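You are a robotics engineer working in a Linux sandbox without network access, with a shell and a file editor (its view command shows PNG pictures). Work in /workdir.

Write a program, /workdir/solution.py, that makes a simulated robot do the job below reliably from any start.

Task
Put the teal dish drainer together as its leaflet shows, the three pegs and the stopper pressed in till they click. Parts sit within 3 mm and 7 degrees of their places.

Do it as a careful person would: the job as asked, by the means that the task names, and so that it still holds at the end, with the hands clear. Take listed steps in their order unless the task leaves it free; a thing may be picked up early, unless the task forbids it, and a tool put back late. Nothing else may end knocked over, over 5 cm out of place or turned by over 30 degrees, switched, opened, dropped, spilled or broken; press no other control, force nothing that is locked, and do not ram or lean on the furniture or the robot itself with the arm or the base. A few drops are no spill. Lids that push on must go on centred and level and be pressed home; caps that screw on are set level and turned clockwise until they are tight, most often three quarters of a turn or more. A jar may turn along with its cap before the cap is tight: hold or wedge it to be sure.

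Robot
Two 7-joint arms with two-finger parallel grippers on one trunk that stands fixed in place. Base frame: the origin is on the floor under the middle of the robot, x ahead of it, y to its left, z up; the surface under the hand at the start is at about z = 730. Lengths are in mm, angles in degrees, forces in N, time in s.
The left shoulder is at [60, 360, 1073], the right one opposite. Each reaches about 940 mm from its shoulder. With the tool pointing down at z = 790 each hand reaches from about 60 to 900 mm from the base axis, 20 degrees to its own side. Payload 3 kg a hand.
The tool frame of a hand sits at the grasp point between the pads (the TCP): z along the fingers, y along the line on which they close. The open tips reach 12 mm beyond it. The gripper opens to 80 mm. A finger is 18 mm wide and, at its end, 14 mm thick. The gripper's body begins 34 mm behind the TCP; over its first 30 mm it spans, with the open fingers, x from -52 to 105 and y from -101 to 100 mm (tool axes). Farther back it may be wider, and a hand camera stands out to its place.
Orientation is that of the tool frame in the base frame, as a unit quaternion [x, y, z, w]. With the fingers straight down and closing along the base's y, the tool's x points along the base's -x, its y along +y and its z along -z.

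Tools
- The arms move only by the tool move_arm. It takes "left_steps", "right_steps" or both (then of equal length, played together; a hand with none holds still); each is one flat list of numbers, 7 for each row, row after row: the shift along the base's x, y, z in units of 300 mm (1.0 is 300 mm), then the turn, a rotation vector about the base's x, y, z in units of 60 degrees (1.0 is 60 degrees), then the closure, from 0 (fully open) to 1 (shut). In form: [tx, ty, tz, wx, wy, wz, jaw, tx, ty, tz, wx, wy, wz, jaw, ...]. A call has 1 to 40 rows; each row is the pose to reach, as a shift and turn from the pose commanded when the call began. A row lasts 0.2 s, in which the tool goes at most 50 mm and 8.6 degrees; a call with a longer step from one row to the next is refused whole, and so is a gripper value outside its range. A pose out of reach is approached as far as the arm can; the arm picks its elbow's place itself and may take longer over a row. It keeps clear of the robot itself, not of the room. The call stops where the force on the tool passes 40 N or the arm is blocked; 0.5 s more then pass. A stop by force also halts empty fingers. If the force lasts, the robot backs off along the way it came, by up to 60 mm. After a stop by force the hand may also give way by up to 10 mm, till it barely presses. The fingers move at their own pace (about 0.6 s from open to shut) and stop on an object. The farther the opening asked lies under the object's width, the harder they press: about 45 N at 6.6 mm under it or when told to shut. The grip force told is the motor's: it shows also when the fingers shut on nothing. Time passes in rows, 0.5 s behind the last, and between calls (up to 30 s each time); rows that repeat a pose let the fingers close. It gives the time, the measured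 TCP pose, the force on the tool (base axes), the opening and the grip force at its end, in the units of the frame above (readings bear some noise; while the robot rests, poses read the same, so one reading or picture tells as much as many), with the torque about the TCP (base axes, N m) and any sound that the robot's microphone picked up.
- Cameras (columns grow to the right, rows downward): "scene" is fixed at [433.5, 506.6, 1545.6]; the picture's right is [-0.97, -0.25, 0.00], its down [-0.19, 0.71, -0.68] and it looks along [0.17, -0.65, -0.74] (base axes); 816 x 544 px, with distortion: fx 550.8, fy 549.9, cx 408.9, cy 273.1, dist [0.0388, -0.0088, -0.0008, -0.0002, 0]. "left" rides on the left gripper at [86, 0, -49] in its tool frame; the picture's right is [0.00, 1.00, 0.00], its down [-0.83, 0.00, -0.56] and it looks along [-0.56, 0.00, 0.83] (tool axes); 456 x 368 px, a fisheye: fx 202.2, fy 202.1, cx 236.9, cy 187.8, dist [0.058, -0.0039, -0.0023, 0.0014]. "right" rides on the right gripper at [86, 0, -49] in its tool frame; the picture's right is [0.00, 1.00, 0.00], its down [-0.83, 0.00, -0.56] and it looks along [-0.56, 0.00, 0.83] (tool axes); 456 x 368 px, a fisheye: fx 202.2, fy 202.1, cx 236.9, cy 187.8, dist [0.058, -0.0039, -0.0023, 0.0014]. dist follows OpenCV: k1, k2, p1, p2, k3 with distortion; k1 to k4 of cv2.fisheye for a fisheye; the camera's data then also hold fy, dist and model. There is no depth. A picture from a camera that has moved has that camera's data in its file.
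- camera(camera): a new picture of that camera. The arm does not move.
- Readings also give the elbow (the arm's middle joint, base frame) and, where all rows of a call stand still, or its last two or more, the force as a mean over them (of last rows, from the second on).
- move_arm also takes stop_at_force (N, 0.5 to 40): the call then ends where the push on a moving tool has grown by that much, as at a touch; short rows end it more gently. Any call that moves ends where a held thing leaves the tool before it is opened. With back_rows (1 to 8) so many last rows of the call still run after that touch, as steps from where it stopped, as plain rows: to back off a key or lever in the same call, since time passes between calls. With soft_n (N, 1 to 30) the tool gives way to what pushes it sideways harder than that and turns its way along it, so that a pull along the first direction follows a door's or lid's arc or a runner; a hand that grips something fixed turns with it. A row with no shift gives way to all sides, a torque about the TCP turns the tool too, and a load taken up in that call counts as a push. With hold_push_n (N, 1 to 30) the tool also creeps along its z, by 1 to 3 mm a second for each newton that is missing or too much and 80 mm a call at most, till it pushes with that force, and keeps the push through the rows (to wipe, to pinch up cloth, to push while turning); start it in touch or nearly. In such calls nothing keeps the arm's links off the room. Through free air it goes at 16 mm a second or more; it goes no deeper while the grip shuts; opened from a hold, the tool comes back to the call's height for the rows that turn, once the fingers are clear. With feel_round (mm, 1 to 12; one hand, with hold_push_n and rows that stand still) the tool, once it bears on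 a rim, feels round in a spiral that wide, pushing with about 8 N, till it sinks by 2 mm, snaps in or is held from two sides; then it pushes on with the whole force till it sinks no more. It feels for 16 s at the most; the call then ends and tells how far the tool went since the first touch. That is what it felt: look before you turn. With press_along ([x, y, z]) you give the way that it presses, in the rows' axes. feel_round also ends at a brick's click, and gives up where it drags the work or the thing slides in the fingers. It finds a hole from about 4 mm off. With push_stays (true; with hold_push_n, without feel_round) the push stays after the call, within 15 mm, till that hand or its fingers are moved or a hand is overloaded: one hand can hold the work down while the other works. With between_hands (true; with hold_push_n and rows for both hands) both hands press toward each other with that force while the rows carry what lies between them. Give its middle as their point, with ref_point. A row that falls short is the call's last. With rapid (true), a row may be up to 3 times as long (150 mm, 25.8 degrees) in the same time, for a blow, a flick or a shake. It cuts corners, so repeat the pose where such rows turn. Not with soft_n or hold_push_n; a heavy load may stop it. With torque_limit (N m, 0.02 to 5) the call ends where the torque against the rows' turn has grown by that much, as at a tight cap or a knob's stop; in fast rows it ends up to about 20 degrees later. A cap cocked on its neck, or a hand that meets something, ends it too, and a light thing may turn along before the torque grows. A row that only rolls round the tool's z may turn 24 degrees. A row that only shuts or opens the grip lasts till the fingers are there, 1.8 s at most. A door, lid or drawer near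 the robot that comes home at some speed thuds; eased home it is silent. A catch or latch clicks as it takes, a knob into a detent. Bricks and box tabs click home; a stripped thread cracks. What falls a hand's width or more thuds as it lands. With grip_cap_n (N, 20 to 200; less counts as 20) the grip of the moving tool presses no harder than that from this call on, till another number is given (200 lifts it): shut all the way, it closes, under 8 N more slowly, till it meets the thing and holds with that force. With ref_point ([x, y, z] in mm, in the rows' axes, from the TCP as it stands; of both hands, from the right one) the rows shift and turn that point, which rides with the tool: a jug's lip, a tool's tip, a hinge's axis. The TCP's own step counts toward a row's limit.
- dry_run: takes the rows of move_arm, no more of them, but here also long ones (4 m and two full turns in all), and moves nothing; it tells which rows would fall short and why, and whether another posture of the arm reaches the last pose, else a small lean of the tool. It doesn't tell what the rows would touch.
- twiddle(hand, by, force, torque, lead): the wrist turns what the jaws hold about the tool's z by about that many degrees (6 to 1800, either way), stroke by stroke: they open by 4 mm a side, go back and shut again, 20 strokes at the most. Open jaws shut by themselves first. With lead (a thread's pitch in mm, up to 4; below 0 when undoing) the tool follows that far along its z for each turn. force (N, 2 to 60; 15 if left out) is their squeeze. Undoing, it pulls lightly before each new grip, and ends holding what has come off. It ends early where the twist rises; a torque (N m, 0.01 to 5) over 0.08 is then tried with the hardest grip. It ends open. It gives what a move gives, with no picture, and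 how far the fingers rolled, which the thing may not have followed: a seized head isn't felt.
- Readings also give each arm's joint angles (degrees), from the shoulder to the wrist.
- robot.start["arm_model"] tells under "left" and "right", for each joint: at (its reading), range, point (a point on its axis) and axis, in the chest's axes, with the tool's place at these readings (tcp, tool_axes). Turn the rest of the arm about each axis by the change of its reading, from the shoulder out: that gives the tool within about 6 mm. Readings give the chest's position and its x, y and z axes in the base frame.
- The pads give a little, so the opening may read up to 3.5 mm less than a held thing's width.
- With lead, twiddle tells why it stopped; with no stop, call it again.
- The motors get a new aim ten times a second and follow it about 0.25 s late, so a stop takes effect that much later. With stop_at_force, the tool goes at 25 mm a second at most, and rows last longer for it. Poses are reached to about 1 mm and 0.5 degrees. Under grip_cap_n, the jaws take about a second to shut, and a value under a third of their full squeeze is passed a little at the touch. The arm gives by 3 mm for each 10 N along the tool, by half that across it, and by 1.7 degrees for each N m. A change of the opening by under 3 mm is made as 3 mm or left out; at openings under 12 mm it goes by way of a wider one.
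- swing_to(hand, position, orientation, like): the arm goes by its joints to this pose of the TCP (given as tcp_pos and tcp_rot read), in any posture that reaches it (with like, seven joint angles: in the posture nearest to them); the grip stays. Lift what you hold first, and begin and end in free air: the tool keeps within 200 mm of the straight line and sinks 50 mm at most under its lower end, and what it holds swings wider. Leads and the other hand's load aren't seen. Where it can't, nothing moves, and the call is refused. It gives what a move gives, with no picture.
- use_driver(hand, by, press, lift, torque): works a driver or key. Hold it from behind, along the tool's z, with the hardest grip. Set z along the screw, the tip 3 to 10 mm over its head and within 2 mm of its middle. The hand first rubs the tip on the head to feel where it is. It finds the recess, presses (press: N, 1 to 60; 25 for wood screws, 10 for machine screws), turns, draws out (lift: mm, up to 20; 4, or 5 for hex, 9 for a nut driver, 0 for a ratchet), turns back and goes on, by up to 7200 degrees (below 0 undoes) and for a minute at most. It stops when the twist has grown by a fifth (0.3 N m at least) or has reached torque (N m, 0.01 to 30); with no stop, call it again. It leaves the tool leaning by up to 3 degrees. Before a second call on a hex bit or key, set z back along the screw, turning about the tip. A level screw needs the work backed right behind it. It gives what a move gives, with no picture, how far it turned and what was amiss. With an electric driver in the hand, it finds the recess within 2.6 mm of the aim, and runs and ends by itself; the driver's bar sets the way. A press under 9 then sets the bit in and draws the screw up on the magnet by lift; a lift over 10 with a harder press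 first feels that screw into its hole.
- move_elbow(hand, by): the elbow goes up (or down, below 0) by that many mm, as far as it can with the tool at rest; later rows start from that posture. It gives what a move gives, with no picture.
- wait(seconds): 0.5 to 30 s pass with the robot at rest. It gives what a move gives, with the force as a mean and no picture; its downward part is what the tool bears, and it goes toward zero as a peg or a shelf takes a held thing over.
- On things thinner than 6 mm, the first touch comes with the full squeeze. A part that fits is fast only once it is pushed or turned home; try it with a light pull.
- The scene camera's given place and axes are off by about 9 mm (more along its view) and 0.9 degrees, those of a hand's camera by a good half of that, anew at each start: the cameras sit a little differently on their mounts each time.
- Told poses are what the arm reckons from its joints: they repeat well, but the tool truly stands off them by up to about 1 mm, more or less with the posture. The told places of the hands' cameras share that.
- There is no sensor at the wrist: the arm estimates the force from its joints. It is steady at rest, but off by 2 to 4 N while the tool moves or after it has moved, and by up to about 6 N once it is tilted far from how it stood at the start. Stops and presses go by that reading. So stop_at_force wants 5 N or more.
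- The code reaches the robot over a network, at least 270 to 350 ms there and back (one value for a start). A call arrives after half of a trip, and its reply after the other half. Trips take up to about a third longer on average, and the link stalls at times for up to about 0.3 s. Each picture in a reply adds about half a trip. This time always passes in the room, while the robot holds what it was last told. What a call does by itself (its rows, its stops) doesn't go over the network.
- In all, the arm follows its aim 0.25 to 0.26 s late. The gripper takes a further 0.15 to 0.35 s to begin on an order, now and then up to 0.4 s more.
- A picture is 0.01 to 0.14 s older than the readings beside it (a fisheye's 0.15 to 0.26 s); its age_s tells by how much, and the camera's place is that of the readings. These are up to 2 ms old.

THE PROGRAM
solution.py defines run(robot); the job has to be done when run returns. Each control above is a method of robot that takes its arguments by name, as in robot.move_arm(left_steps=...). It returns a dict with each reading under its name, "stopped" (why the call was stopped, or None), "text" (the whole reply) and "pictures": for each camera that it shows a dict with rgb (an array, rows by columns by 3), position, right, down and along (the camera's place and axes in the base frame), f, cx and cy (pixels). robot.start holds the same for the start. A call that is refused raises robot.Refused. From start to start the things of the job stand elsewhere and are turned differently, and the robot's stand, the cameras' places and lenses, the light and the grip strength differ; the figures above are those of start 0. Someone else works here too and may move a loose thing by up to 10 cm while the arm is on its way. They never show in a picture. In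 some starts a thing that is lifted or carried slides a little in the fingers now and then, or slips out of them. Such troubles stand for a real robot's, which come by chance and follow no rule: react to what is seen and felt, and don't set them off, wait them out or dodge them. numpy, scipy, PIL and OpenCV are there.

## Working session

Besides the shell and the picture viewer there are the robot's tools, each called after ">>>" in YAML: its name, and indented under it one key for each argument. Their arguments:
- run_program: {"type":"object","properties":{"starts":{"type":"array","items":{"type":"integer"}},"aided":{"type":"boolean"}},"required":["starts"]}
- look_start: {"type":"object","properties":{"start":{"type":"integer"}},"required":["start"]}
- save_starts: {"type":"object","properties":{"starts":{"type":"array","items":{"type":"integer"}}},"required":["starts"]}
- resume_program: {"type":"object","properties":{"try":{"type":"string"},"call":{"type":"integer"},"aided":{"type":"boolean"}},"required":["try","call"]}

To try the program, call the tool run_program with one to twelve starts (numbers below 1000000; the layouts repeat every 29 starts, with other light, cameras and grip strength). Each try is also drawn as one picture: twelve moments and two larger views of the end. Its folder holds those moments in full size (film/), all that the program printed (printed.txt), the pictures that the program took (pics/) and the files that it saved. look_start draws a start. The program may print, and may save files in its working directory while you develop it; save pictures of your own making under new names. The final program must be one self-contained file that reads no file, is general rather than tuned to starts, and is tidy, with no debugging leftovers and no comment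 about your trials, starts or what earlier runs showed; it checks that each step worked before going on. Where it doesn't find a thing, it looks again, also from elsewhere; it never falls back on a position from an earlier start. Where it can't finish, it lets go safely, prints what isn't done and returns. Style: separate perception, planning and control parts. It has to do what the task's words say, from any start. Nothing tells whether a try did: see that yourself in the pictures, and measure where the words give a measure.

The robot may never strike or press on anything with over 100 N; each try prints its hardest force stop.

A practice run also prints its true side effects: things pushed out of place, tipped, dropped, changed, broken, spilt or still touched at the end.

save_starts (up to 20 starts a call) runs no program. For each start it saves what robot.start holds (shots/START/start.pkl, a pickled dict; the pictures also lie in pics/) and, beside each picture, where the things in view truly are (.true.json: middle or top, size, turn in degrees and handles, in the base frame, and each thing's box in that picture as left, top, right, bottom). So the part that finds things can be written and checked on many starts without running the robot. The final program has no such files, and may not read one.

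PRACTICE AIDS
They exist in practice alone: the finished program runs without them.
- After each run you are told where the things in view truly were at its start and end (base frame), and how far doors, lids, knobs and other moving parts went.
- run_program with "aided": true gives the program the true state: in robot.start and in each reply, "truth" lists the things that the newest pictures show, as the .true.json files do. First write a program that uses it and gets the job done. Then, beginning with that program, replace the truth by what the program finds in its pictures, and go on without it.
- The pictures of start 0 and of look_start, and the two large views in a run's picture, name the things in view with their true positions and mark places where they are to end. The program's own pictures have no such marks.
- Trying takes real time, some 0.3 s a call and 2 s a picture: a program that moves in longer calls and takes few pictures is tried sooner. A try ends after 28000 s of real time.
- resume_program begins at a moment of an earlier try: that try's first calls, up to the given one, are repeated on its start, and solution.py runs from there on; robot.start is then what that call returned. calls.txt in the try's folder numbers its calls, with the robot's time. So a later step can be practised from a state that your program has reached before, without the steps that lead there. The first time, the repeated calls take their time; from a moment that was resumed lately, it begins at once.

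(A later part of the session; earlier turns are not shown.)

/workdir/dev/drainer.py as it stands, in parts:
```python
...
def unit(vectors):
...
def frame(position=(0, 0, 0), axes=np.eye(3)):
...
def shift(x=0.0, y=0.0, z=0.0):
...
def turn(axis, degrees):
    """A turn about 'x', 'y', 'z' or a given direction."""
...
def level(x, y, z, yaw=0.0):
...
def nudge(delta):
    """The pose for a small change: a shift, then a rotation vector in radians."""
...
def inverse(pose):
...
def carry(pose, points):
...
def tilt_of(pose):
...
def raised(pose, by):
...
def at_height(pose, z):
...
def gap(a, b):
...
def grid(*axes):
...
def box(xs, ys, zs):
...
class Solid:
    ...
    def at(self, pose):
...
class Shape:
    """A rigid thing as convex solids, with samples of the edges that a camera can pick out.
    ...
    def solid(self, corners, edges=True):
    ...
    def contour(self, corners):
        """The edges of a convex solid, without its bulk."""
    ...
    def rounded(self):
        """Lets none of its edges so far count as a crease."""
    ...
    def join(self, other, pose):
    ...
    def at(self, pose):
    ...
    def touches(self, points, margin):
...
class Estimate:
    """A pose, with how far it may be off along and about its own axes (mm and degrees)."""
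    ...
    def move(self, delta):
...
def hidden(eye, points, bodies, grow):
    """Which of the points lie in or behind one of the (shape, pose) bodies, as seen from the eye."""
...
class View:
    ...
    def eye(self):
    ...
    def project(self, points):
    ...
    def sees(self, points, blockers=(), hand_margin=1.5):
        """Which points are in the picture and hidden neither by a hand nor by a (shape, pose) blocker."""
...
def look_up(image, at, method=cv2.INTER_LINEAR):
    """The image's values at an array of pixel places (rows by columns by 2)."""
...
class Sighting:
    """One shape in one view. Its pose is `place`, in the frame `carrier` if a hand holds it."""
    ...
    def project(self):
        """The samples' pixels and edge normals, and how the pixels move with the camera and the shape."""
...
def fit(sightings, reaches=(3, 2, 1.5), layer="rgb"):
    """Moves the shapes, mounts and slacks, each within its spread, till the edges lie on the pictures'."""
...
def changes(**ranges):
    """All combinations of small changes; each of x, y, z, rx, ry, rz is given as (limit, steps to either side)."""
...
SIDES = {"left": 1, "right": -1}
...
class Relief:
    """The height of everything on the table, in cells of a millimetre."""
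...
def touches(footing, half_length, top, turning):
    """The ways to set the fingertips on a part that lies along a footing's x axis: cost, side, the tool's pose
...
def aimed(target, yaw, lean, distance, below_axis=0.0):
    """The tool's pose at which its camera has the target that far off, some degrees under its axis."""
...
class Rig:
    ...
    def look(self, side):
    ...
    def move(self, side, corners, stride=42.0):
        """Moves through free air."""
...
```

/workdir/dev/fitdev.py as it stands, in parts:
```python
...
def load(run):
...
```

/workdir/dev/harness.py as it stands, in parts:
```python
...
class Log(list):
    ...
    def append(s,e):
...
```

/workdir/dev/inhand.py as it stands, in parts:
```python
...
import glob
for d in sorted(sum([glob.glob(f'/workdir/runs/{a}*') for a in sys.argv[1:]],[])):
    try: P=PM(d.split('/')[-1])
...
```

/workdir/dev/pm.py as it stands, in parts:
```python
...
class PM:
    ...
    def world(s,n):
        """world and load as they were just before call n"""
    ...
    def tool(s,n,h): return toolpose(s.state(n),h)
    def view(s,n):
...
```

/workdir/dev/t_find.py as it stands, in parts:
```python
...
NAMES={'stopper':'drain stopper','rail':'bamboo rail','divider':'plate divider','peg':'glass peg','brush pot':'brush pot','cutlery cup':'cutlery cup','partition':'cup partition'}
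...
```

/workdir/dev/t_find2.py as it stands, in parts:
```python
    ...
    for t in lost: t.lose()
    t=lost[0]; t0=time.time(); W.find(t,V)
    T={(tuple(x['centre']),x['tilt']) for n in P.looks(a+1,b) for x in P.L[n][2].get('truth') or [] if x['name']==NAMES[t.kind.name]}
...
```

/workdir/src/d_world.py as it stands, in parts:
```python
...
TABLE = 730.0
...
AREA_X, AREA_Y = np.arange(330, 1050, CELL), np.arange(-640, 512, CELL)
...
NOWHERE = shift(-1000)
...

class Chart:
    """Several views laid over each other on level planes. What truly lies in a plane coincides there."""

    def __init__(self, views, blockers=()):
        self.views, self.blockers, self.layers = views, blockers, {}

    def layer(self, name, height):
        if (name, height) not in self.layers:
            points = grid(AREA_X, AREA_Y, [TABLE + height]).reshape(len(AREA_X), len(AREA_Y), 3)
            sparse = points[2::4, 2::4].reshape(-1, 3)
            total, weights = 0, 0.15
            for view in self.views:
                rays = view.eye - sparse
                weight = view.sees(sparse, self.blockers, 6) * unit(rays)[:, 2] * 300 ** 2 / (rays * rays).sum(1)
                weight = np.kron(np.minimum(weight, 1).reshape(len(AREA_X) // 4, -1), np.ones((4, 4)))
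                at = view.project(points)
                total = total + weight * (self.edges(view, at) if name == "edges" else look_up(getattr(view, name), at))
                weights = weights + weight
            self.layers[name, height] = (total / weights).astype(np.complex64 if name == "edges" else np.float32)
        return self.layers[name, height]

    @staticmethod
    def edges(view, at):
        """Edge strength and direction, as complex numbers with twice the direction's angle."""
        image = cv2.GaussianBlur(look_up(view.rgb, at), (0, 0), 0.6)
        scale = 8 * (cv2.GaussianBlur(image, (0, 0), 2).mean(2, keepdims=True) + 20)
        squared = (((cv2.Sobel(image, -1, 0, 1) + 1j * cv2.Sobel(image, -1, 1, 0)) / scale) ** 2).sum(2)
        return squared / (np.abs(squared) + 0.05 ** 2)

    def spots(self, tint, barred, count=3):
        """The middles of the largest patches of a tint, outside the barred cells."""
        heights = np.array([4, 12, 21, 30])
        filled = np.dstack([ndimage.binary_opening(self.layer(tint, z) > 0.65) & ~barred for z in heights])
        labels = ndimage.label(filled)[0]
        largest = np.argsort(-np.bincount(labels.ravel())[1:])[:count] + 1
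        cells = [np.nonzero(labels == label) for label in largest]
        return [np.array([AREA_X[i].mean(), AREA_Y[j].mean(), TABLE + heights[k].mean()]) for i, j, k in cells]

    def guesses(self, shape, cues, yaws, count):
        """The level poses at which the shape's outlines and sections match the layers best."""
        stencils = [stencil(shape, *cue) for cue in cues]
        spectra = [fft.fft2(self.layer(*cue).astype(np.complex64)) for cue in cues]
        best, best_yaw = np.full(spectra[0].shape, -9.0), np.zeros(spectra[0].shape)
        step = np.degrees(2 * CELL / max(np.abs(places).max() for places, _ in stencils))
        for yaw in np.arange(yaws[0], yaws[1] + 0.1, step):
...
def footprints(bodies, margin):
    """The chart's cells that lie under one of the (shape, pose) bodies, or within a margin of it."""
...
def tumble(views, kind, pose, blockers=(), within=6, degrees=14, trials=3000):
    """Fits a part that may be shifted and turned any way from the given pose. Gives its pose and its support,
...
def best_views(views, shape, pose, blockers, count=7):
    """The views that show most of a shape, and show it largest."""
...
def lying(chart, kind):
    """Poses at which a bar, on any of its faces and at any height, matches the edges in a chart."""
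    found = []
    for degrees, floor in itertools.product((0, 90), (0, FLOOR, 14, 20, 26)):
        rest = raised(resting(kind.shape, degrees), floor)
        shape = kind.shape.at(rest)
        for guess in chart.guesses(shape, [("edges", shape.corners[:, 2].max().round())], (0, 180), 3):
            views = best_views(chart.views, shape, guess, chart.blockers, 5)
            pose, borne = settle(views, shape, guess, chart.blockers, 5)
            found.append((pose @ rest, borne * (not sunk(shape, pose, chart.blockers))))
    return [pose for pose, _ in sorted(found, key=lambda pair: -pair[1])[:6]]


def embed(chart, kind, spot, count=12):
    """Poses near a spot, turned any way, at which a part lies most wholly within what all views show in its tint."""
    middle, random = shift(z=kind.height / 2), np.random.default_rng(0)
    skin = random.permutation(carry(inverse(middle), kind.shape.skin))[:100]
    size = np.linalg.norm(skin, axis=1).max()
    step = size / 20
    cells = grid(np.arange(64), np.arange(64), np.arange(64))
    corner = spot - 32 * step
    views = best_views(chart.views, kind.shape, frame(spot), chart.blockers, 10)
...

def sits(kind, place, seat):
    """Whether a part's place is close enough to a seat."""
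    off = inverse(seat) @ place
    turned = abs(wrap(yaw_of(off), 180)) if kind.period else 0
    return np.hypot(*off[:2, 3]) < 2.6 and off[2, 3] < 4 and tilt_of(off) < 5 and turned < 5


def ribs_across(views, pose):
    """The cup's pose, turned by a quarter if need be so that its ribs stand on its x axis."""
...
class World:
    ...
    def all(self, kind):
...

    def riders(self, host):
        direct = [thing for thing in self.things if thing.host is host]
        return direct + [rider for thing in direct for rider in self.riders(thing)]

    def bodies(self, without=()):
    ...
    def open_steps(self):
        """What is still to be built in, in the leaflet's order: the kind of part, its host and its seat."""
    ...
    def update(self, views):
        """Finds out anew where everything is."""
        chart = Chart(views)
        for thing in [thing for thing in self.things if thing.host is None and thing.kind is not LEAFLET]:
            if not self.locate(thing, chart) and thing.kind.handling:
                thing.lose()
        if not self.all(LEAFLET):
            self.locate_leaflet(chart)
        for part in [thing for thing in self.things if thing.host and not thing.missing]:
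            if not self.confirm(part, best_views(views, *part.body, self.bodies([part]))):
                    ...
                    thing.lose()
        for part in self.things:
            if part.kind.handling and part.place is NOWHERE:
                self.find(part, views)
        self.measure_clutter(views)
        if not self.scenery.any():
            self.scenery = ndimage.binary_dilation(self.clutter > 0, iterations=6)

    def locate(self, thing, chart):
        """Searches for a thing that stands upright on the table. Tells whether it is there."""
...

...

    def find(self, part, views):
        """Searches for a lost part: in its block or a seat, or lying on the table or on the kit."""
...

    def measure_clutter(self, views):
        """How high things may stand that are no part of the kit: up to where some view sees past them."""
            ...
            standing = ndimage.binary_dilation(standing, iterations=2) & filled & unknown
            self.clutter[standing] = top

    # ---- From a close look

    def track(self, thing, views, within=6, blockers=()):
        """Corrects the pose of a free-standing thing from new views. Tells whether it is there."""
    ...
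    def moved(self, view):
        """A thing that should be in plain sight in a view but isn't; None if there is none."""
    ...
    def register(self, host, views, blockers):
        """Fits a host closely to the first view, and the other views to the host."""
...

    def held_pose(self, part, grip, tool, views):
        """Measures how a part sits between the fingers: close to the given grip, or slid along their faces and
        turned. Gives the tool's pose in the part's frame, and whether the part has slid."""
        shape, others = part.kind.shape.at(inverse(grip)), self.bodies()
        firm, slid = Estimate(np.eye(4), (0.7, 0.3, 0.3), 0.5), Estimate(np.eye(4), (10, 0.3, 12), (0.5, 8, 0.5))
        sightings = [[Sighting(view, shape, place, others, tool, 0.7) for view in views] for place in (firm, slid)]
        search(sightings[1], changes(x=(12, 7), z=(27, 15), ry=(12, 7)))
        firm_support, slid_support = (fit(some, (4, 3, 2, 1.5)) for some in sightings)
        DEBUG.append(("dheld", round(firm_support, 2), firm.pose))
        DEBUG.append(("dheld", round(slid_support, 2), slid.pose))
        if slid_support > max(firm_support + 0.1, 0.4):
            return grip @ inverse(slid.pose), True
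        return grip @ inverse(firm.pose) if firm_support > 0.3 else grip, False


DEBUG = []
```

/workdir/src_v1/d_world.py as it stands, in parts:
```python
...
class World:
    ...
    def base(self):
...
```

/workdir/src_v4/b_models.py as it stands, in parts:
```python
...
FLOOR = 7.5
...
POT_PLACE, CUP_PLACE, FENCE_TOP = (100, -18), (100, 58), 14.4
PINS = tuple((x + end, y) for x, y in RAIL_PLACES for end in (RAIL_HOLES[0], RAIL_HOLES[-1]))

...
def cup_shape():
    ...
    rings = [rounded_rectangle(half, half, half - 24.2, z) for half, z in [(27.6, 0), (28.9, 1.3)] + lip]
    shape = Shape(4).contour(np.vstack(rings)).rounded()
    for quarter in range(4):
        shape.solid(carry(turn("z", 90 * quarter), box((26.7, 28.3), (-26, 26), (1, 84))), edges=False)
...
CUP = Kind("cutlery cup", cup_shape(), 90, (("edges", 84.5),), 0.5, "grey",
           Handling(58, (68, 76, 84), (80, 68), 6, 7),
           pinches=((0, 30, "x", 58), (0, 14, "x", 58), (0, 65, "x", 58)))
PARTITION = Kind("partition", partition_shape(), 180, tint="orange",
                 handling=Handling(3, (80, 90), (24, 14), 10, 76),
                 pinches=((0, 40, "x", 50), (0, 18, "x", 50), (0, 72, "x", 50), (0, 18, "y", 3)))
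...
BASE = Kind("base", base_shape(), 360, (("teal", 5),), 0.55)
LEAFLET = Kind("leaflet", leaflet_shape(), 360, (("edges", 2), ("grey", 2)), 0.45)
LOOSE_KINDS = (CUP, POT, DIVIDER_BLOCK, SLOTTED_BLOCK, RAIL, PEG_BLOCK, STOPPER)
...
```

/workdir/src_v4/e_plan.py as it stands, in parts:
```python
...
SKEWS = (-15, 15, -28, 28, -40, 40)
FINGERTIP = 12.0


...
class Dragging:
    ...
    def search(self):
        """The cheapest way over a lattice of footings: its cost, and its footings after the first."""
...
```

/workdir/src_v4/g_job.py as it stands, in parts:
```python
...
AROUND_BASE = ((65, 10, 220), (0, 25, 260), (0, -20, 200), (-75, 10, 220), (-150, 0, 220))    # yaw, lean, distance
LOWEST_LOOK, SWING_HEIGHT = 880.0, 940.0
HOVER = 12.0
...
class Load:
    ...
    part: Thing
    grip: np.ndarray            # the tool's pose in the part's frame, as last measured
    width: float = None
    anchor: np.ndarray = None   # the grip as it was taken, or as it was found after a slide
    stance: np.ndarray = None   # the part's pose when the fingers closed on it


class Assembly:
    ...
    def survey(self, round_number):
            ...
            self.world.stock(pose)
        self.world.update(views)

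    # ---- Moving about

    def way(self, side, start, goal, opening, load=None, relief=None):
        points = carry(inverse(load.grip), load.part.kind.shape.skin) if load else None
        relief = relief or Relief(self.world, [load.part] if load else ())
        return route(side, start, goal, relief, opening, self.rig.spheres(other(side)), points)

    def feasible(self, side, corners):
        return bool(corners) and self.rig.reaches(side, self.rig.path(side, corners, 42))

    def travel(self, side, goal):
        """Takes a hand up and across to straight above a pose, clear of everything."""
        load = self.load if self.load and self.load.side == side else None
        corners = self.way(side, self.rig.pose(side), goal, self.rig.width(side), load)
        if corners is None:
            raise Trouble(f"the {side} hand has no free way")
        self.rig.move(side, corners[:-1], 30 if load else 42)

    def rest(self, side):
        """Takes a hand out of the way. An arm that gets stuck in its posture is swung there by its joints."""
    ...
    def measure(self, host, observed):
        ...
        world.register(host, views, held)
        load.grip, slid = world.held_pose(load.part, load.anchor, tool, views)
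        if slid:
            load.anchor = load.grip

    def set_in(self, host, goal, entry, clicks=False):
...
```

```bash
cd /workdir && python3 - <<'EOF'
def sub(f,a,b,n=1):
    s=open(f).read(); assert s.count(a)>=1,(f,a); open(f,'w').write(s.replace(a,b,n))
F='src/d_world.py'
s=open(F).read(); i=s.index('    def held_pose'); j=s.index('DEBUG = []')
s=s[:i]+'''    def held_pose(self, part, grip, tool, views):
        """Measures how a part sits between the fingers: close to the grip that it was taken with, or sunk
        straight down, or slid along their faces and turned. Gives the tool's pose in the part's frame."""
        shape, others = part.kind.shape.at(inverse(grip)), self.bodies()
        depths = np.arange(-2, part.kind.height + FINGERTIP - grip[2, 3] - 1)
        sinking = np.outer(-depths, np.append(tool[2, :3], np.zeros(3)))
        sliding = (sinking[::2, None] + changes(x=(12, 7), ry=(12, 7))).reshape(-1, 6)
        found = []
        for doubt, deltas, shifts, turns in ((0, np.zeros((1, 6)), (0.7, 0.3, 0.3), 0.5),
                                             (0.05, sinking, (0.7, 0.3, 2), 0.5),
                                             (0.25, sliding, (4, 0.3, 4), (0.5, 4, 0.5))):
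            place = Estimate(np.eye(4), shifts, turns)
            sightings = [Sighting(view, shape, place, others, tool, 0.7) for view in views]
            search(sightings, deltas)
            place.moved[:] = 0
            found.append((fit(sightings, (4, 3, 2, 1.5)) - doubt, place.pose))
            DEBUG.append(("dheld", round(found[-1][0] + doubt, 2), place.pose))
        borne, pose = max(found, key=lambda pair: pair[0])
        return grip @ inverse(pose) if borne > 0.3 else grip


'''+s[j:]
open(F,'w').write(s)
F='src/g_job.py'
sub(F,'''        load.grip, slid = world.held_pose(load.part, load.anchor, tool, views)
        if slid:
            load.anchor = load.grip
''','''        load.grip = world.held_pose(load.part, load.first_grip, tool, views)
''')
sub(F,'''    grip: np.ndarray            # the tool's pose in the part's frame, as last measured
    width: float = None
    anchor: np.ndarray = None   # the grip as it was taken, or as it was found after a slide
    stance: np.ndarray = None   # the part's pose when the fingers closed on it
''','''    grip: np.ndarray                # the tool's pose in the part's frame, as last measured
    width: float = None
    first_grip: np.ndarray = None   # the same as it was taken
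    stance: np.ndarray = None       # the part's pose when the fingers closed on it
''')
sub('src/e_plan.py','FINGERTIP = 12.0\n','')
sub('src/b_models.py','''PINS = tuple(''','''FINGERTIP = 12.0
PINS = tuple(''')
EOF
python3 build.py; cat > dev/t_held.py <<'EOF'
"""t_held.py kinds RUN... : redo the in-hand measurements"""
from t_find import *
import glob
kinds=sys.argv[1].split(',')
for d in sorted(sum([glob.glob(f'/workdir/runs/{a}*') for a in sys.argv[2:]],[])):
    P=PM(d.split('/')[-1]); first=None; drainer.DEBUG=D=[]
    for n in sorted(P.S):
        l=P.S[n]['load']
        if not l: first=None; continue
        if first is None or first[:2]!=l[:2]: first=l
        if not(n+1<len(P.L) and P.L[n][0]=='camera' and P.L[n][1]['camera']==l[0] and P.L[n-1][0]!='camera'): continue
        W,(side,part,grip)=P.world(n); kind=part.kind; tool=P.tool(n,side)
        if kind.name[:3] not in kinds and 'all' not in kinds or tilt_of(tool@inverse(grip))>15 or tool[2,3]>930: continue
        V=[P.view(n)]+([P.view(n+1)] if P.L[n+1][0]=='camera' else []); host=W.all(CUP if kind is PARTITION else BASE)[0]
        held=[(kind.shape,tool@inverse(grip))]
        if not W.track(host.root,V,blockers=held): continue
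        W.register(host,V,held); del D[:]; g=W.held_pose(part,first[2],tool,V)
        c=carry(tool@inverse(first[2]),(0,0,kind.height/2)); T=[x for x in P.L[n][2].get('truth') or [] if x['name']==NAMES[kind.name]]
        e=tool[:3,:3].T@(np.array(min(T,key=lambda x:np.linalg.norm(c-x['centre']))['centre'])-c) if T else ''
        k=int(np.argmin([gap(inverse(g)@first[2],x[2]) for x in D]))
        print(d[-12:].replace('_start',':'),n,kind.name[:3],'ABC'[k] if gap(g,first[2])>1e-6 else '-',' '.join(f'{x[1]:.2f}[{x[2][0,3]:.1f} {x[2][2,3]:.1f}]' for x in D),np.round(e,1) if T else '',flush=True)
EOF
export OMP_NUM_THREADS=1; (./py dev/t_held.py sto 022 023 > /tmp/a.txt 2>&1 & ./py dev/t_held.py sto 024 021 020 > /tmp/b.txt 2>&1; wait); cat /tmp/a.txt /tmp/b.txt
```

```text
022:102 57 sto A 0.49[-0.9 -0.3] 0.51[-0.7 -0.5] 0.44[2.1 -0.2] [-2.2  0.7  0.4]
022:124 57 sto A 0.63[-1.1 -0.1] 0.63[-1.0 -0.2] 0.40[11.0 9.5] [-0.3  0.  -0.8]
022:127 60 sto A 0.56[-1.0 -0.3] 0.55[-0.6 -0.7] 0.58[-1.0 -0.5] [ 0.1  0.1 -1. ]
022:127 126 sto A 0.58[0.4 -0.1] 0.58[0.5 -0.2] 0.59[2.7 1.3] [-0.3  0.3  0. ]
022:130 59 sto A 0.53[-0.3 -0.4] 0.56[0.1 -0.7] 0.57[2.9 -0.6] [-0.8 -0.3 -0.4]
022:136 57 sto A 0.60[0.6 -0.2] 0.60[0.9 -0.4] 0.62[1.5 -0.5] [ 0. -0. -0.]
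022:144 59 sto A 0.58[-0.4 -0.1] 0.58[-0.3 -0.2] 0.45[10.7 6.6] [0.3 0.1 0.2]
022:148 54 sto A 0.55[-0.4 -0.5] 0.55[-0.0 -0.8] 0.53[0.5 -0.7] [ 0.2  0.4 -0.8]
022:151 103 sto A 0.64[0.2 0.2] 0.65[0.0 0.3] 0.64[0.3 0.3] [-0.5  0.7  1.1]
022:151 113 sto A 0.70[0.1 0.1] 0.70[0.1 0.1] 0.70[0.1 0.1] [-0.4  0.4  1.2]
022:151 123 sto A 0.69[0.1 0.1] 0.70[0.0 0.3] 0.71[0.1 0.3] [-0.2  0.4  1. ]
022:151 131 sto A 0.69[0.2 0.2] 0.69[-0.0 0.4] 0.68[-0.0 0.4] [0.2 0.6 1.3]
022:151 141 sto A 0.66[0.3 0.4] 0.66[0.1 0.6] 0.68[0.2 0.6] [-0.1 -0.4  1.4]
022:151 151 sto A 0.66[0.2 0.2] 0.67[-0.0 0.4] 0.68[-0.0 0.5] [-0.3  0.6  0.4]
022:151 161 sto A 0.71[-0.1 -0.0] 0.71[-0.1 -0.1] 0.72[-0.1 0.0] [-0.5  0.4  1. ]
022:151 171 sto A 0.66[0.4 0.1] 0.66[0.4 0.1] 0.60[-0.4 0.6] [-0.4  0.9  1.2]
022:151 181 sto A 0.67[0.1 0.2] 0.68[-0.0 0.4] 0.70[-0.0 0.5] [-0.5  0.2  1. ]
022:151 191 sto A 0.69[-0.1 0.1] 0.69[-0.2 0.2] 0.71[-0.1 0.3] [-0.1  0.6  1.1]
023:116 109 sto A 0.63[-0.2 -0.5] 0.66[0.4 -0.9] 0.67[0.6 -1.1] [ 0.1  0.2 -1.3]
023:117 57 sto A 0.43[-0.4 -0.1] 0.46[0.7 -0.8] 0.41[11.6 6.7] [ 1.3  0.1 -0.4]
023:120 57 sto A 0.58[-0.5 -0.5] 0.60[0.0 -0.9] 0.41[10.7 7.6] [ 0.   0.2 -0.9]
023:132 55 sto A 0.60[-0.5 -0.3] 0.60[-0.3 -0.5] 0.53[1.4 0.0] [ 0.6  0.2 -1.3]
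023:134 55 sto A 0.58[-0.9 -0.3] 0.57[-0.7 -0.4] 0.58[-1.1 -0.3] [-0.4  0.2  0. ]
023:138 55 sto A 0.55[-0.4 -0.3] 0.57[-0.1 -0.5] 0.45[13.0 6.3] [ 0.2  0.2 -0.9]
023:151 54 sto B 0.64[-0.1 0.6] 0.72[-1.0 1.3] 0.74[-1.2 1.7] [-0.3  0.1  2. ]
Traceback (most recent call last):
  File "/workdir/dev/t_held.py", line 6, in <module>
    P=PM(d.split('/')[-1]); first=None; drainer.DEBUG=D=[]
  File "/workdir/dev/pm.py", line 6, in __init__
    s.run=run=glob.glob('/workdir/runs/'+run+'*')[0]; s.L=list(harness.records(run)); s.S={}; f=open(run+'/snap.pkl','rb'); c=None
                                                          ~~~~^^^^^^^^^^^^^^^^^^^^^^
  File "/workdir/dev/harness.py", line 63, in records
    f=open(run+'/rec.pkl','rb')
FileNotFoundError: [Errno 2] No such file or directory: '/workdir/runs/020_start128/rec.pkl'
```

```bash
cd /workdir && export OMP_NUM_THREADS=1; (./py dev/t_held.py sto 024 > /tmp/a.txt 2>&1 & ./py dev/t_held.py peg,div 022_start102 022_start144 > /tmp/b.txt 2>&1; wait); cat /tmp/a.txt; cat /tmp/b.txt
```

```text
024:154 160 sto A 0.57[-0.5 -0.3] 0.58[0.1 -0.9] 0.53[1.4 -0.5] [-0.3 -0.5 -1.5]
024:161 55 sto A 0.56[-0.6 0.0] 0.57[-0.6 0.0] 0.57[-0.6 0.2] [-0.5 -0.4 -0.2]
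024:163 56 sto A 0.60[-0.6 -0.3] 0.60[-0.4 -0.6] 0.53[0.8 -0.0] [-0.5  0.6 -0.4]
024:167 60 sto A 0.56[-0.5 -0.2] 0.56[-0.4 -0.4] 0.48[2.8 0.1] [-1.4 -0.4 -0.3]
024:168 111 sto A 0.52[-0.2 0.0] 0.51[-0.1 -0.0] 0.52[0.8 -2.0] [-0.   0.3 -0.5]
024:169 58 sto B 0.34[1.1 0.4] 0.61[-0.6 2.4] 0.38[9.3 6.6] [-1.1 -0.1  2. ]
024:169 64 sto B 0.32[1.1 0.1] 0.53[-0.1 2.2] 0.41[11.5 7.9] [-1.1 -0.5  1.7]
024:169 70 sto B 0.32[0.1 0.0] 0.50[-0.5 2.8] 0.41[12.4 6.2] [-0.5  0.4  2.3]
024:169 138 sto B 0.54[-0.1 -0.8] 0.63[0.7 -1.4] 0.64[1.0 -1.7] [ 0.2  0.  -1.7]
024:171 59 sto A 0.63[-0.7 -0.6] 0.65[-0.2 -1.0] 0.53[3.5 -0.4] [-0.3 -0.5 -0.6]
024:172 112 sto A 0.63[-0.4 -0.1] 0.63[-0.3 -0.1] 0.62[-0.7 0.4] [-0.5  0.5  0.3]
022:102 166 div A 0.69[-0.1 -0.2] 0.69[-0.1 -0.4] 0.70[-0.5 -0.4] [ 0.6 -1.1  0.4]
022:102 192 div A 0.69[0.1 -0.3] 0.69[0.1 -0.5] 0.68[-0.2 -0.5] [ 1.   0.  -0.4]
022:102 218 div A 0.75[-0.1 0.0] 0.75[-0.1 0.1] 0.75[-0.9 0.1] [ 0.9 -0.9 -0. ]
022:102 244 div A 0.74[-0.3 -0.0] 0.74[-0.3 -0.1] 0.74[-1.4 0.2] [ 0.8 -1.   0.4]
022:102 271 div A 0.72[-0.5 0.1] 0.72[-0.5 0.2] 0.72[-1.0 0.2] [-0.  -0.3 -0.1]
022:102 298 peg A 0.75[-0.2 -0.7] 0.76[-0.1 -0.8] 0.75[-0.2 -0.8] [-0.6  1.5  0.2]
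022:102 327 peg A 0.72[-0.1 -0.7] 0.73[0.0 -0.8] 0.61[-4.6 0.6] [-0.9  0.4  0.6]
022:102 355 peg B 0.48[-0.2 0.4] 0.78[3.6 7.7] 0.78[3.6 7.8] [3.  1.4 8.3]
022:144 156 div A 0.69[-0.6 -0.1] 0.69[-0.6 -0.4] 0.69[-0.8 -0.3] [-0.4  0.7 -0.6]
022:144 182 div A 0.72[0.2 -0.4] 0.73[0.1 -1.0] 0.73[-0.1 -1.0] [-0.1  0.3 -0.3]
022:144 209 div A 0.73[-0.5 -0.3] 0.73[-0.5 -0.5] 0.73[-0.8 -0.4] [-0.5  0.4  0.2]
022:144 236 div B 0.41[0.4 0.0] 0.78[-0.0 16.8] 0.78[-0.2 16.9] [ 0.4 -0.3 18.2]
022:144 265 div A 0.79[-0.3 -0.2] 0.79[-0.3 -0.3] 0.79[-0.1 -0.3] [-0.8  0.4  0.5]
022:144 292 peg A 0.73[-0.3 -0.6] 0.73[-0.1 -0.8] 0.74[-0.7 -0.6] [-0.8 -0.1  0.1]
022:144 316 peg A 0.74[-0.7 -0.7] 0.74[-0.6 -0.8] 0.76[-1.0 -0.7] [-0.3 -0.2 -0.5]
022:144 341 peg A 0.72[-0.3 -0.2] 0.72[-0.3 -0.2] 0.73[-0.6 -0.2] [-0.   0.4  0.4]
```

```bash
cd /workdir && python3 - <<'EOF'
def sub(f,a,b,n=1):
    s=open(f).read(); assert s.count(a)>=1,(f,a); open(f,'w').write(s.replace(a,b,n))
def between(f,a,b,new):
    s=open(f).read(); i=s.index(a); j=s.index(b,i); open(f,'w').write(s[:i]+new+s[j:])
F='src/d_world.py'
between(F,'class Chart:','    @staticmethod','''class Chart:
    """Several views laid over each other on level planes. What truly lies in a plane coincides there.
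    A view doesn't count where a blocker stands before a point, or where a look-alike stands before or behind it."""

    def __init__(self, views, blockers=(), look_alikes=()):
        self.views, self.blockers, self.look_alikes, self.layers = views, blockers, look_alikes, {}

    def shows(self, view, points, hand_margin):
        seen = view.sees(points, self.blockers, hand_margin)
        seen[seen] = ~hidden(view.eye, 3 * points[seen] - 2 * view.eye, self.look_alikes, 2)
        return seen

    def tinted(self, tint, points):
        """For each point, the share of the views that show it in a tint, out of those that count."""
        total, count = 0, 0.3
        for view in self.views:
            seen = self.shows(view, points, 1.5)
            total += seen * ndimage.map_coordinates(getattr(view, tint), view.project(points).T[::-1], order=1)
            count += seen
        return total / count

    def layer(self, name, height):
        if (name, height) not in self.layers:
            points = grid(AREA_X, AREA_Y, [TABLE + height]).reshape(len(AREA_X), len(AREA_Y), 3)
            sparse = points[2::4, 2::4].reshape(-1, 3)
            total, weights = 0, 0.15
            for view in self.views:
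                rays = view.eye - sparse
                weight = self.shows(view, sparse, 6) * unit(rays)[:, 2] * 300 ** 2 / (rays * rays).sum(1)
                weight = np.kron(np.minimum(weight, 1).reshape(len(AREA_X) // 4, -1), np.ones((4, 4)))
                at = view.project(points)
                total = total + weight * (self.edges(view, at) if name == "edges" else look_up(getattr(view, name), at))
                weights = weights + weight
            self.layers[name, height] = (total / weights).astype(np.complex64 if name == "edges" else np.float32)
        return self.layers[name, height]

''')
sub(F,'''borne * (not sunk(shape, pose, chart.blockers))''','''borne * rests(shape, pose, chart.blockers)''')
between(F,'def embed(','def sits(','''def embed(chart, kind, spot):
    """Poses near a spot, turned any way, at which a part lies most wholly within what all views show in its tint."""
    middle, random = shift(z=kind.height / 2), np.random.default_rng(0)
    skin = random.permutation(carry(inverse(middle), kind.shape.skin))[:100]
    step = np.linalg.norm(skin, axis=1).max() / 20
    cells, corner = grid(*[np.arange(64)] * 3), spot - 32 * step
    near = Chart(best_views(chart.views, kind.shape, frame(spot), chart.blockers, 8), chart.blockers, chart.look_alikes)
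    volume = np.concatenate([near.tinted(kind.tint, points) ** 2 * (points[:, 2] > TABLE)
                             for points in np.split(corner + step * cells, 8)])

    def merit(places, turns):
        at = places[:, None] + skin @ turns.as_matrix().transpose(0, 2, 1) / step
        return ndimage.map_coordinates(volume.reshape(64, 64, 64), at.transpose(2, 0, 1), order=1).mean(1)

    places = random.choice(cells, 20000, p=(volume ** 3 + 1e-9) / (volume ** 3 + 1e-9).sum()).astype(float)
    turns = Rotation.random(len(places), random)
    best = np.argsort(-np.concatenate([merit(places[k::10], turns[k::10])[:, None] for k in range(10)], 1).ravel())[:150]
    for spread in np.geomspace(2, 0.3, 6):
        places = np.repeat(places[best], 30, axis=0) + random.normal(0, spread, (4500, 3))
        turns = Rotation.from_rotvec(random.normal(0, spread / 14, (4500, 3))) * turns[np.repeat(best, 30)]
        merits = merit(places, turns)
        best = merits.reshape(150, 30).argmax(1) + 30 * np.arange(150)
    poses = []
    for k in sorted(best, key=lambda k: -merits[k]):
        pose = frame(corner + step * places[k], turns[k].as_matrix())
        if merits[k] > max(0.3, 0.8 * merits.max()) and all(abs(pose[:3, 2] @ kept[:3, 2]) < 0.9 for kept in poses):
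            poses.append(pose)
    DEBUG.append(("embed", np.round([merits.max()], 2), frame(spot)))
    return [pose @ inverse(middle) for pose in poses[:12]]


def flipped(kind, pose):
    """The pose at which a part lies in the same place, the other way up."""
    return pose @ shift(z=kind.height) @ turn("x", 180)


def rests(shape, pose, bodies):
    """Whether a shape bears on the table or on one of the (shape, pose) bodies, and reaches into none of them."""
    points = carry(pose, shape.skin)
    close, sunk = (points[:, 2].min() < TABLE + margin or any(body.touches(carry(inverse(at), points), margin)
                                                              for body, at in bodies) for margin in (8, -4))
    return close and not sunk


def laid_flat(kind, pose):
    """A fitted pose without its small errors of tilt and height, if it lies flat on the table or in the base."""
    up, middle = pose[2, :3], shift(z=kind.height / 2)
    flat = pose @ middle @ nudge([0, 0, 0, *np.cross(unit(up * (np.abs(up) > 0.07)), up)]) @ inverse(middle)
    lowest = carry(flat, kind.shape.corners)[:, 2].min()
    return next((raised(flat, floor - lowest) for floor in (TABLE, TABLE + FLOOR) if abs(floor - lowest) < 3), pose)


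''')
sub(F,'''    def riders(self, host):''','''    def lost(self):
        return [thing for thing in self.things if thing.kind.handling and thing.place is NOWHERE]

    def riders(self, host):''')
between(F,'''        for part in self.things:
            if part.kind.handling and part.place is NOWHERE:''','    def locate(self','''        self.measure_clutter(views)

''')
between(F,'    def find(self, part','    def measure_clutter','''    def chart_for(self, kind, views):
        look_alikes = [thing.body for thing in self.things
                       if kind.tint and kind.tint == thing.kind.tint and not thing.missing]
        return Chart(views, self.bodies(), look_alikes)

    def spots(self, kind, chart):
        """Places where something has the tint of a kind of part, though nothing known of that tint is there."""
        barred = self.scenery | footprints([thing.body for thing in self.all(LEAFLET)], 20)
        barred |= (AREA_X > 920)[:, None] | (np.abs(AREA_Y) > 470)
        return chart.spots(kind.tint, barred) if kind.tint else []

    def find(self, part, views):
        """Searches for a lost part: in its block or a seat, or lying on the table or on the kit."""
        kind, chart = part.kind, self.chart_for(part.kind, views)

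        def fitted(pose, trials=3000):
            near = best_views(views, kind.shape, pose, chart.blockers)
            pose, borne = tumble(near, kind, pose, chart.blockers, trials=trials)
            shares = chart.tinted(kind.tint, carry(pose, kind.shape.skin)) if kind.tint else 1
            return pose, borne * min(1, np.percentile(shares, 60) / 0.65)

        def best_of(fits, count):
            return sorted((pair for pair in fits if rests(kind.shape, pair[0], chart.blockers)),
                          key=lambda pair: -pair[1])[:count]

        places = [host.pose @ raised(seat, by) for other, host, seat in self.open_steps() if other is kind
                  for by in (0, min(kind.handling.entry, 10))]
        places += [block.pose @ place for block, place in filter(None, [part.home])]
        found = [(pose, borne + 0.03) for place in places for pose, borne in [fitted(place)] if gap(pose, place) < 7]
        guesses = [] if kind.tint else lying(chart, kind)
        for spot in self.spots(kind, chart):
            poses = embed(chart, kind, spot) + [level(*spot[:2], TABLE + FLOOR / 2)]
            guesses += poses + [flipped(kind, pose) for pose in poses]
        rough = best_of((fitted(guess, 200) for guess in guesses), 4)
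        fine = [fitted(pose) for pose, _ in rough] + [fitted(flipped(kind, pose)) for pose, _ in rough[:2]]
        found += [(laid_flat(kind, pose), borne) for pose, borne in best_of(rough + fine, 1)]
        pose, borne = max(found, key=lambda pair: pair[1], default=(None, 0))
        DEBUG.append(("cands", [(pose[:3, 3].round(), round(tilt_of(pose)), round(borne, 2)) for pose, borne in found+rough+fine], np.eye(4)))
        DEBUG.append(("NOTE find " + kind.name, [round(float(b), 2) for _, b in found], pose if found else np.eye(4)))
        if borne > kind.sure - 0.1:
            part.place = ribs_across(views, pose) if kind is CUP else pose
            self.measure_clutter(views)

''')
sub(F,'''            self.clutter[standing] = top
''','''            self.clutter[standing] = top
        if not self.scenery.any() and not self.lost():
            self.scenery = ndimage.binary_dilation(self.clutter > 0, iterations=6)
''')
sub('src/b_models.py','''(("edges", 2), ("grey", 2)), 0.45)''','''(("edges", 2), ("grey", 2)), 0.45, "grey")''')
F='src/g_job.py'
sub(F,'''        self.world.update(views)

''','''        self.world.update(views)
        for part in self.world.lost():
            spots = self.world.spots(part.kind, self.world.chart_for(part.kind, views))
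            self.world.find(part, views + [view for spot in spots for view in self.inspect(spot)])

    def inspect(self, spot):
        """Takes pictures of a spot from close by and from several sides."""
        rig, relief, views = self.rig, Relief(self.world), []
        for side in SIDES:
            for yaw, lean, distance in AROUND_SPOT:
                pose = aimed(spot, yaw * SIDES[side], lean, distance)
                corners = self.way(side, rig.pose(side), at_height(pose, max(pose[2, 3], LOWEST_LOOK)), 80, relief=relief)
                if self.feasible(side, corners):
                    rig.move(side, corners)
                    views.append(rig.look(side))
            self.rest(side)
        return views

''')
sub(F,'''LOWEST_LOOK, SWING''','''AROUND_SPOT = ((30, 10, 200), (-45, -15, 200), (-120, 0, 200))
LOWEST_LOOK, SWING''')
EOF
python3 build.py; sed -i 's/W.find(t,V)/W.find(t,V)/' dev/t_find2.py; export OMP_NUM_THREADS=1; (./py dev/t_find2.py 024_start169:{510,551,601} 024_start161:593 023_start121:{103,150,239} 023_start134:{242,461} 023_start117:138 > /tmp/a.txt 2>&1 &  ./py dev/t_find2.py 024_start150:{349,390,473} 024_start163:836 023_start132:{437,475} 023_start138:{330,371} 023_start120:{226,530} 023_start125:{143,379} > /tmp/b.txt 2>&1; wait); cat /tmp/a.txt /tmp/b.txt
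```

```text
Still running in the background as job /tmp/bash_jobs.1000/1e8b4d3f2f2d (pid 7920).
```

```bash
cat /tmp/bash_jobs.1000/1e8b4d3f2f2d/stdout | cut -c1-200
```

```text
169:510 peg [776. -99. 777.] 0 true ((776.0, -99.0, 777.0), 0) 68s 0:.75 1:.75 1:.73 179:.66 179:.63 1:.74 1:.73 179:.65 179:.65 179:.65 179:.65
169:551 peg [776. -99. 777.] 0 true ((776.0, -99.0, 777.0), 0) 69s 8:.05 2:.05 0:.83 0:.83 0:.82 180:.71 180:.69 0:.83 0:.82 180:.71 180:.69 180:.71 180:.69
169:601 peg [776. -99. 777.] 0 true ((776.0, -99.0, 777.0), 0) 75s 9:.04 7:.04 0:.73 0:.73 0:.73 180:.67 180:.67 0:.73 0:.73 180:.66 180:.67 180:.67 180:.66
161:593 partition [ 706. -287.  732.] 90 true ((706.0, -286.0, 731.0), 90) 29s 90:.79 90:.78 89:.78 91:.67 91:.66 90:.79 90:.78 90:.67 90:.67 91:.67 91:.67
121:103 stopper [551. -29. 748.] 61 true ((551.0, -29.0, 748.0), 59) 61s 61:.74 61:.74 112:.56 168:.55 167:.54 61:.74 115:.51 168:.54 167:.54 119:.55 46:.49
121:150 stopper [551. -29. 748.] 59 true ((551.0, -29.0, 748.0), 59) 42s 59:.74 60:.74 61:.73 24:.58 23:.55 59:.74 61:.74 5:.52 10:.51 114:.45 118:.4
121:239 stopper [551. -30. 748.] 61 true ((551.0, -29.0, 748.0), 59) 54s 11:.07 61:.72 61:.72 61:.7 65:.61 44:.55 61:.69 61:.7 62:.71 62:.65 123:.48 122:.47
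134:242 divider [598.  -5. 754.] 92 true ((598.0, -5.0, 754.0), 92) 70s 14:.03 92:.71 92:.71 87:.28 106:.27 105:.27 92:.7 96:.21 103:.36 87:.22 95:.25 87:.33
134:461 brush pot [ 688. -327.  753.] 90 true ((687.0, -327.0, 753.0), 90) 65s 6:.03 90:.76 88:.76 88:.76 88:.68 91:.65 88:.76 88:.76 88:.76 91:.65 91:.65 91:.65
117:138 rail [660.  70. 759.] 1 true ((660.0, 70.0, 759.0), 0) 35s 37:.29 11:.15 21:.12 1:.75 1:.75 86:.57 1:.57 86:.57 1:.75 88:.56 1:.57 89:.57 180:.67 91:.32
150:349 stopper [ 495. -255.  758.] 20 true ((354.0, -209.0, 739.0), 180) 46s 25:.05 20:.52 20:.52 56:.52 42:.46 93:.45 35:.48 52:.47 33:.39 120:.35 153:.35 127:.43
150:390 stopper [ 352. -210.  742.] 164 true ((354.0, -209.0, 739.0), 180) 51s 16:.05 164:.54 164:.54 113:.48 164:.44 165:.43 164:.54 113:.49 164:.44 165:.42 8:.25 51:.5
150:473 stopper [ 496. -255.  752.] 113 true ((354.0, -209.0, 739.0), 180) 47s 22:.05 113:.55 113:.55 61:.53 56:.5 49:.5 89:.47 56:.42 70:.38 30:.43 62:.5 122:.53
163:836 peg [420. 176. 737.] 90 true ((420.0, 175.0, 737.0), 90) 57s 6:.05 8:.04 20:.03 90:.7 90:.68 90:.66 178:.42 9:.41 89:.69 88:.6 156:.38 28:.36 88:.6 89:.7
132:437 peg [473.  66. 750.] 99 true ((473.0, 66.0, 750.0), 99) 66s 16:.07 10:.12 16:.03 99:.6 99:.56 80:.53 28:.52 26:.5 99:.6 80:.53 21:.0 38:.19 80:.53 103:.53
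132:475 peg [473.  67. 750.] 99 true ((473.0, 66.0, 750.0), 99) 60s 7:.1 8:.11 16:.03 99:.59 99:.59 83:.51 19:.49 29:.42 100:.53 83:.51 19:.45 24:.0 84:.52 98:.52
138:330 peg [ 799. -133.  737.] 90 true ((800.0, -134.0, 737.0), 90) 61s 11:.03 90:.74 91:.74 89:.63 35:.54 157:.52 91:.74 89:.63 36:.53 165:.43 89:.62 91:.74
138:371 peg [ 799. -133.  737.] 90 true ((800.0, -134.0, 737.0), 90) 61s 8:.03 13:.03 90:.67 91:.67 88:.57 33:.53 30:.45 92:.67 88:.57 29:.56 40:.0 88:.57 91:.67
120:226 divider [648. -85. 758.] 90 true ((649.0, -84.0, 758.0), 90) 75s 10:.25 10:.09 90:.75 90:.72 91:.72 82:.57 87:.37 90:.73 90:.72 90:.75 83:.33 89:.28 89:.28
120:530 partition [ 625. -200.  744.] 79 true ((626.0, -200.0, 744.0), 79) 31s 79:.78 79:.78 101:.64 110:.33 90:.26 79:.78 101:.64 101:.64 79:.78 101:.64 79:.78
125:143 stopper [502. -58. 748.] 3 true ((503.0, -58.0, 747.0), 0) 62s 1:.77 3:.78 7:.75 7:.75 3:.75 1:.74 1:.72 2:.72 1:.74 1:.74 1:.72 176:.58 162:.57
125:379 divider [614. -23. 754.] 99 true ((615.0, -22.0, 754.0), 100) 72s 99:.68 99:.67 100:.41 95:.36 105:.35 99:.68 99:.68 97:.36 100:.4 83:.24 85:.2
```

```bash
cd /workdir && python3 - <<'EOF'
def sub(f,a,b,n=1):
    s=open(f).read(); assert s.count(a)>=1,(f,a); open(f,'w').write(s.replace(a,b,n))
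sub('src/b_models.py','''    shape = Shape(4).contour(np.vstack(rings)).rounded()
''','''    shape = Shape(4).contour(np.vstack(rings)).rounded().solid(box((-27, 27), (-27, 27), (1, 2.5)), edges=False)
''')
EOF
python3 build.py; export OMP_NUM_THREADS=1; python3 dev/summ.py 024 163 | sed 's/.*DROPPED peg/DROPPED peg/' | cut -c1-3000
```

```text
DROPPED peg at [603.5 -67.  924.2] @303 PRINT Looking again, as it was dropped for a test. @345 NOTE find peg [0.78, 0.78, 0.68] [591.7  21.8 736.9] [ 91.9 -56.9 -98.2] |346 DRA l1.6 @356 peg 0.3 [ 3.5 13.3 0. ] @356 peg 0.3 [ 3.4 13.7 0. ] @356 PRINT Looking again, as the peg did not follow the fingers. @398 NOTE find peg [(0.03), (0.04), (0.03), (0.02), 0.76, 0.76, 0.62] [577.9  23.5 737.3] [ 105 |399 DRA l1.6 @409 peg 0.31 [ 4.5 12.7 0. ] @409 peg 0.31 [ 4.6 11.7 -0. ] @409 PRINT Looking again, as the peg did not follow the fingers. @451 NOTE find peg [(0.06), (0.04), 0.79, 0.79, 0.64] [562.4  24.7 736.6] [ 25.4 -88.3 -36.2] |452 DRA l1.4 @462 peg 0.37 [1.6 4.5 0. ] @462 peg 0.36 [1.5 4.7 0. ] @462 PRINT Looking again, as the peg did not follow the fingers. @505 NOTE find peg [(0.02), (0.06), 0.77, 0.76, 0.65] [553.6  25.9 737. ] [  99.   -50.2 -103.5 |506 DRA l1.4 @513 STOP stopped in row 3 (left hand): the force on the tool passed its limit at 40 N (the rea @515 PRINT Looking again, as the peg did not follow the fingers. @556 NOTE find peg [(0.01), 0.73, 0.73, 0.63] [552.7  26.5 736.7] [ 111.8  -35.6 -114.8] |557 DRA l1.4 @567 peg 0.68 [ 0.6 15.8 0. ] |569 REL r14.8 @572 peg 0.65 [-0.5 3.2 -0. ] @574 PRINT Looking again, as the right hand met something on its way to the peg. @618 NOTE find peg [(0.07), 0.76, 0.76, 0.64] [548.1  27.1 736.9] [  95.4  -53.1 -100.2] |619 DRA l1.4 @629 peg 0.66 [ 1.2 15.7 0. ] |631 REL l9.0 @634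 peg 0.66 [-1.2 2.2 0. ] |648 RES r6.0 @651 peg 0.69 [-1.6 -4.4 0. ] @658 PRINT Looking again, as the left hand has no free way. @710 NOTE find peg [0.61, 0.56, 0.44] [469.  172.6 736.5] [-118.4   -5.6  116.1] |712 RES l5.8 @722 PRINT Looking again, as the right hand has no free way. @773 NOTE find peg [(0.01), 0.77, 0.77, 0.71] [465.2 173.  736.9] [ 126.8  -11.6 -126.6] |775 RES r7.3 @785 PRINT Looking again, as the left hand has no free way. @836 NOTE find peg [(0.06), (0.02), (0.0), 0.71, 0.68, 0.66] [373.3 179.4 734.7] [114.9  14.7 1 |838 RES r7.6 @852 NOTE meet 0.55 [1.2 0.1 1.7] [ 0.2 -0.1 -0. ] weak0.49 t13.9 weak0.49 t14.6 t15.7 t14.3 weak0.5 t13.4 weak0.5 t14.4 weak0.49 t16.3 weak0.51 t13.9 weak0.49 t14.9 weak0.49 t16.3 @924 PRINT Looking again, as the peg does not go in. @926 PRINT The peg does not go back: the left hand has no free way. @935 PRINT Not built in: peg, peg, brush pot, cutlery cup, partition @935 cpu 903 mem 476 
```

```bash
cd /workdir && export OMP_NUM_THREADS=1; ./py dev/calls.py 024_start163 347 356 | cut -c1-190; ./py dev/calls.py 024_start163 508 515 | cut -c1-220;  ./py dev/calls.py 024_start163 570 575 | cut -c1-220; ./py dev/v_world.py 024_start163:347 024_start163:507 024_start163:570 024_start163:632
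```

```text
347 left 17 last [  93.6 -409.1 -181.3] [ -6.4  -5.3 -97. ] 56 {} -> [543.8  20.3 868.8] F [ 2.7  0.7 -1. ] w 56.0  
348 left 16 last [  0.    0.1 -75. ] [ 0.2 -0.1  0. ] 56 {'stop_at_force': 7.0} -> [543.7  20.7 793.3] F [ 1.4 -1.2  0.5] w 56.0  
350 left 7 last [  0.3  -0.5 -27.5] [-0.2 -0.  -0.1] 56 {'stop_at_force': 7.0} -> [544.2  20.5 766.3] F [ 0.9 -1.2  1.1] w 56.0  
351 left 9 last [ -0.2  -0.3 -14.6] [-0.2 -0.  -0.1] 56 {'stop_at_force': 5} -> [544.2  19.7 757.7] F [ 2.4 -2.1  1.7] w 56.0  stopped in row 8 (left hand): the force on the tool changed 
352 left 8 last [0. 0. 0.] [0. 0. 0.] 56 {'hold_push_n': 8} -> [544.3  19.3 757.5] F [ 1.6 -1.   7.4] w 56.2  
353 left 11 last [-60.    8.8  -0.8] [0.2 0.  0.3] 56 {'hold_push_n': 8} -> [486.5  28.5 756.7] F [ 5.4 -3.8  8.6] w 56.8  
354 left 6 last [ 0.  0. 50.] [0. 0. 0.] 56 {} -> [483.6  28.8 802.6] F [-0.2 -1.5 -0.3] w 56.0  
355 left 2 last [ 2.9 -0.3  4.1] [-0.1 -0.7 -0.1] 56 {} -> [487.1  28.1 806.6] F [ 1.4 -0.7  1. ] w 56.0  
508 left 16 last [  0.3   0.2 -74.8] [ 0.1 -0.1 -0.2] 56 {'stop_at_force': 7.0} -> [506.3  24.3 794. ] F [ 0.6 -1.5  2.7] w 56.0  
510 left 7 last [ -0.3  -0.8 -28.1] [0.1 0.  0.4] 56 {'stop_at_force': 7.0} -> [505.5  24.  766.5] F [ 0.1 -0.5 -0.7] w 56.0  
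511 left 9 last [  0.5  -0.5 -14.8] [ 0.2  0.4 -0.1] 56 {'stop_at_force': 5} -> [506.6  22.3 757.8] F [ 1.7 -0.1  0.4] w 56.0  stopped in row 7 (left hand): the force on the tool changed 
512 left 8 last [0. 0. 0.] [0. 0. 0.] 56 {'hold_push_n': 8} -> [506.7  22.3 757.6] F [ 1.2 -0.7  8.3] w 55.8  
513 left 5 last [-20.8   4.   -0.9] [-0.4  0.2  0.1] 56 {'hold_push_n': 8} -> [501.2  25.4 757.5] F [-0.1 -1.2  2.2] w 56.0  stopped in row 3 (left hand): the force on the tool passed i
514 left 6 last [ 0.  0. 50.] [0. 0. 0.] 56 {} -> [500.8  25.1 807.4] F [ 0.6 -0.1 -0.4] w 56.0  
570 right 15 last [  16.3  465.2 -181.6] [ -0.5 -30.   -6.1] 20 {} -> [466.1  35.  868.1] F [ 1.5 -2.5 -0.4] w 20.2  
571 right 16 last [  0.1   0.2 -74.4] [ 0.2 -0.4  0. ] 20 {'stop_at_force': 7.0} -> [466.7  35.5 794.5] F [ 1.6 -2.   0.3] w 20.2  
573 right 7 last [  2.8  -0.  -28.8] [-0.3  0.4 -0.1] 20 {'stop_at_force': 7.0} -> [469.4  35.2 765.4] F [ 2.6 -1.5  0.2] w 20.2  
574 right 6 last [  0.1   0.3 -21.4] [ 0.1 -0.2 -0.1] 20 {'stop_at_force': 7.0} -> [469.1  35.5 758.8] F [ 1.8 -1.5  0.7] w 20.2  stopped in row 3 (right hand): the force on the tool changed
575 right 19 last [ -19.1 -465.5  291.2] [ 0.7 30.3  6.3] 20 {} -> [ 449.3 -430.3 1050. ] F [ 0.5 -2.3  2. ] w 20.2  
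```

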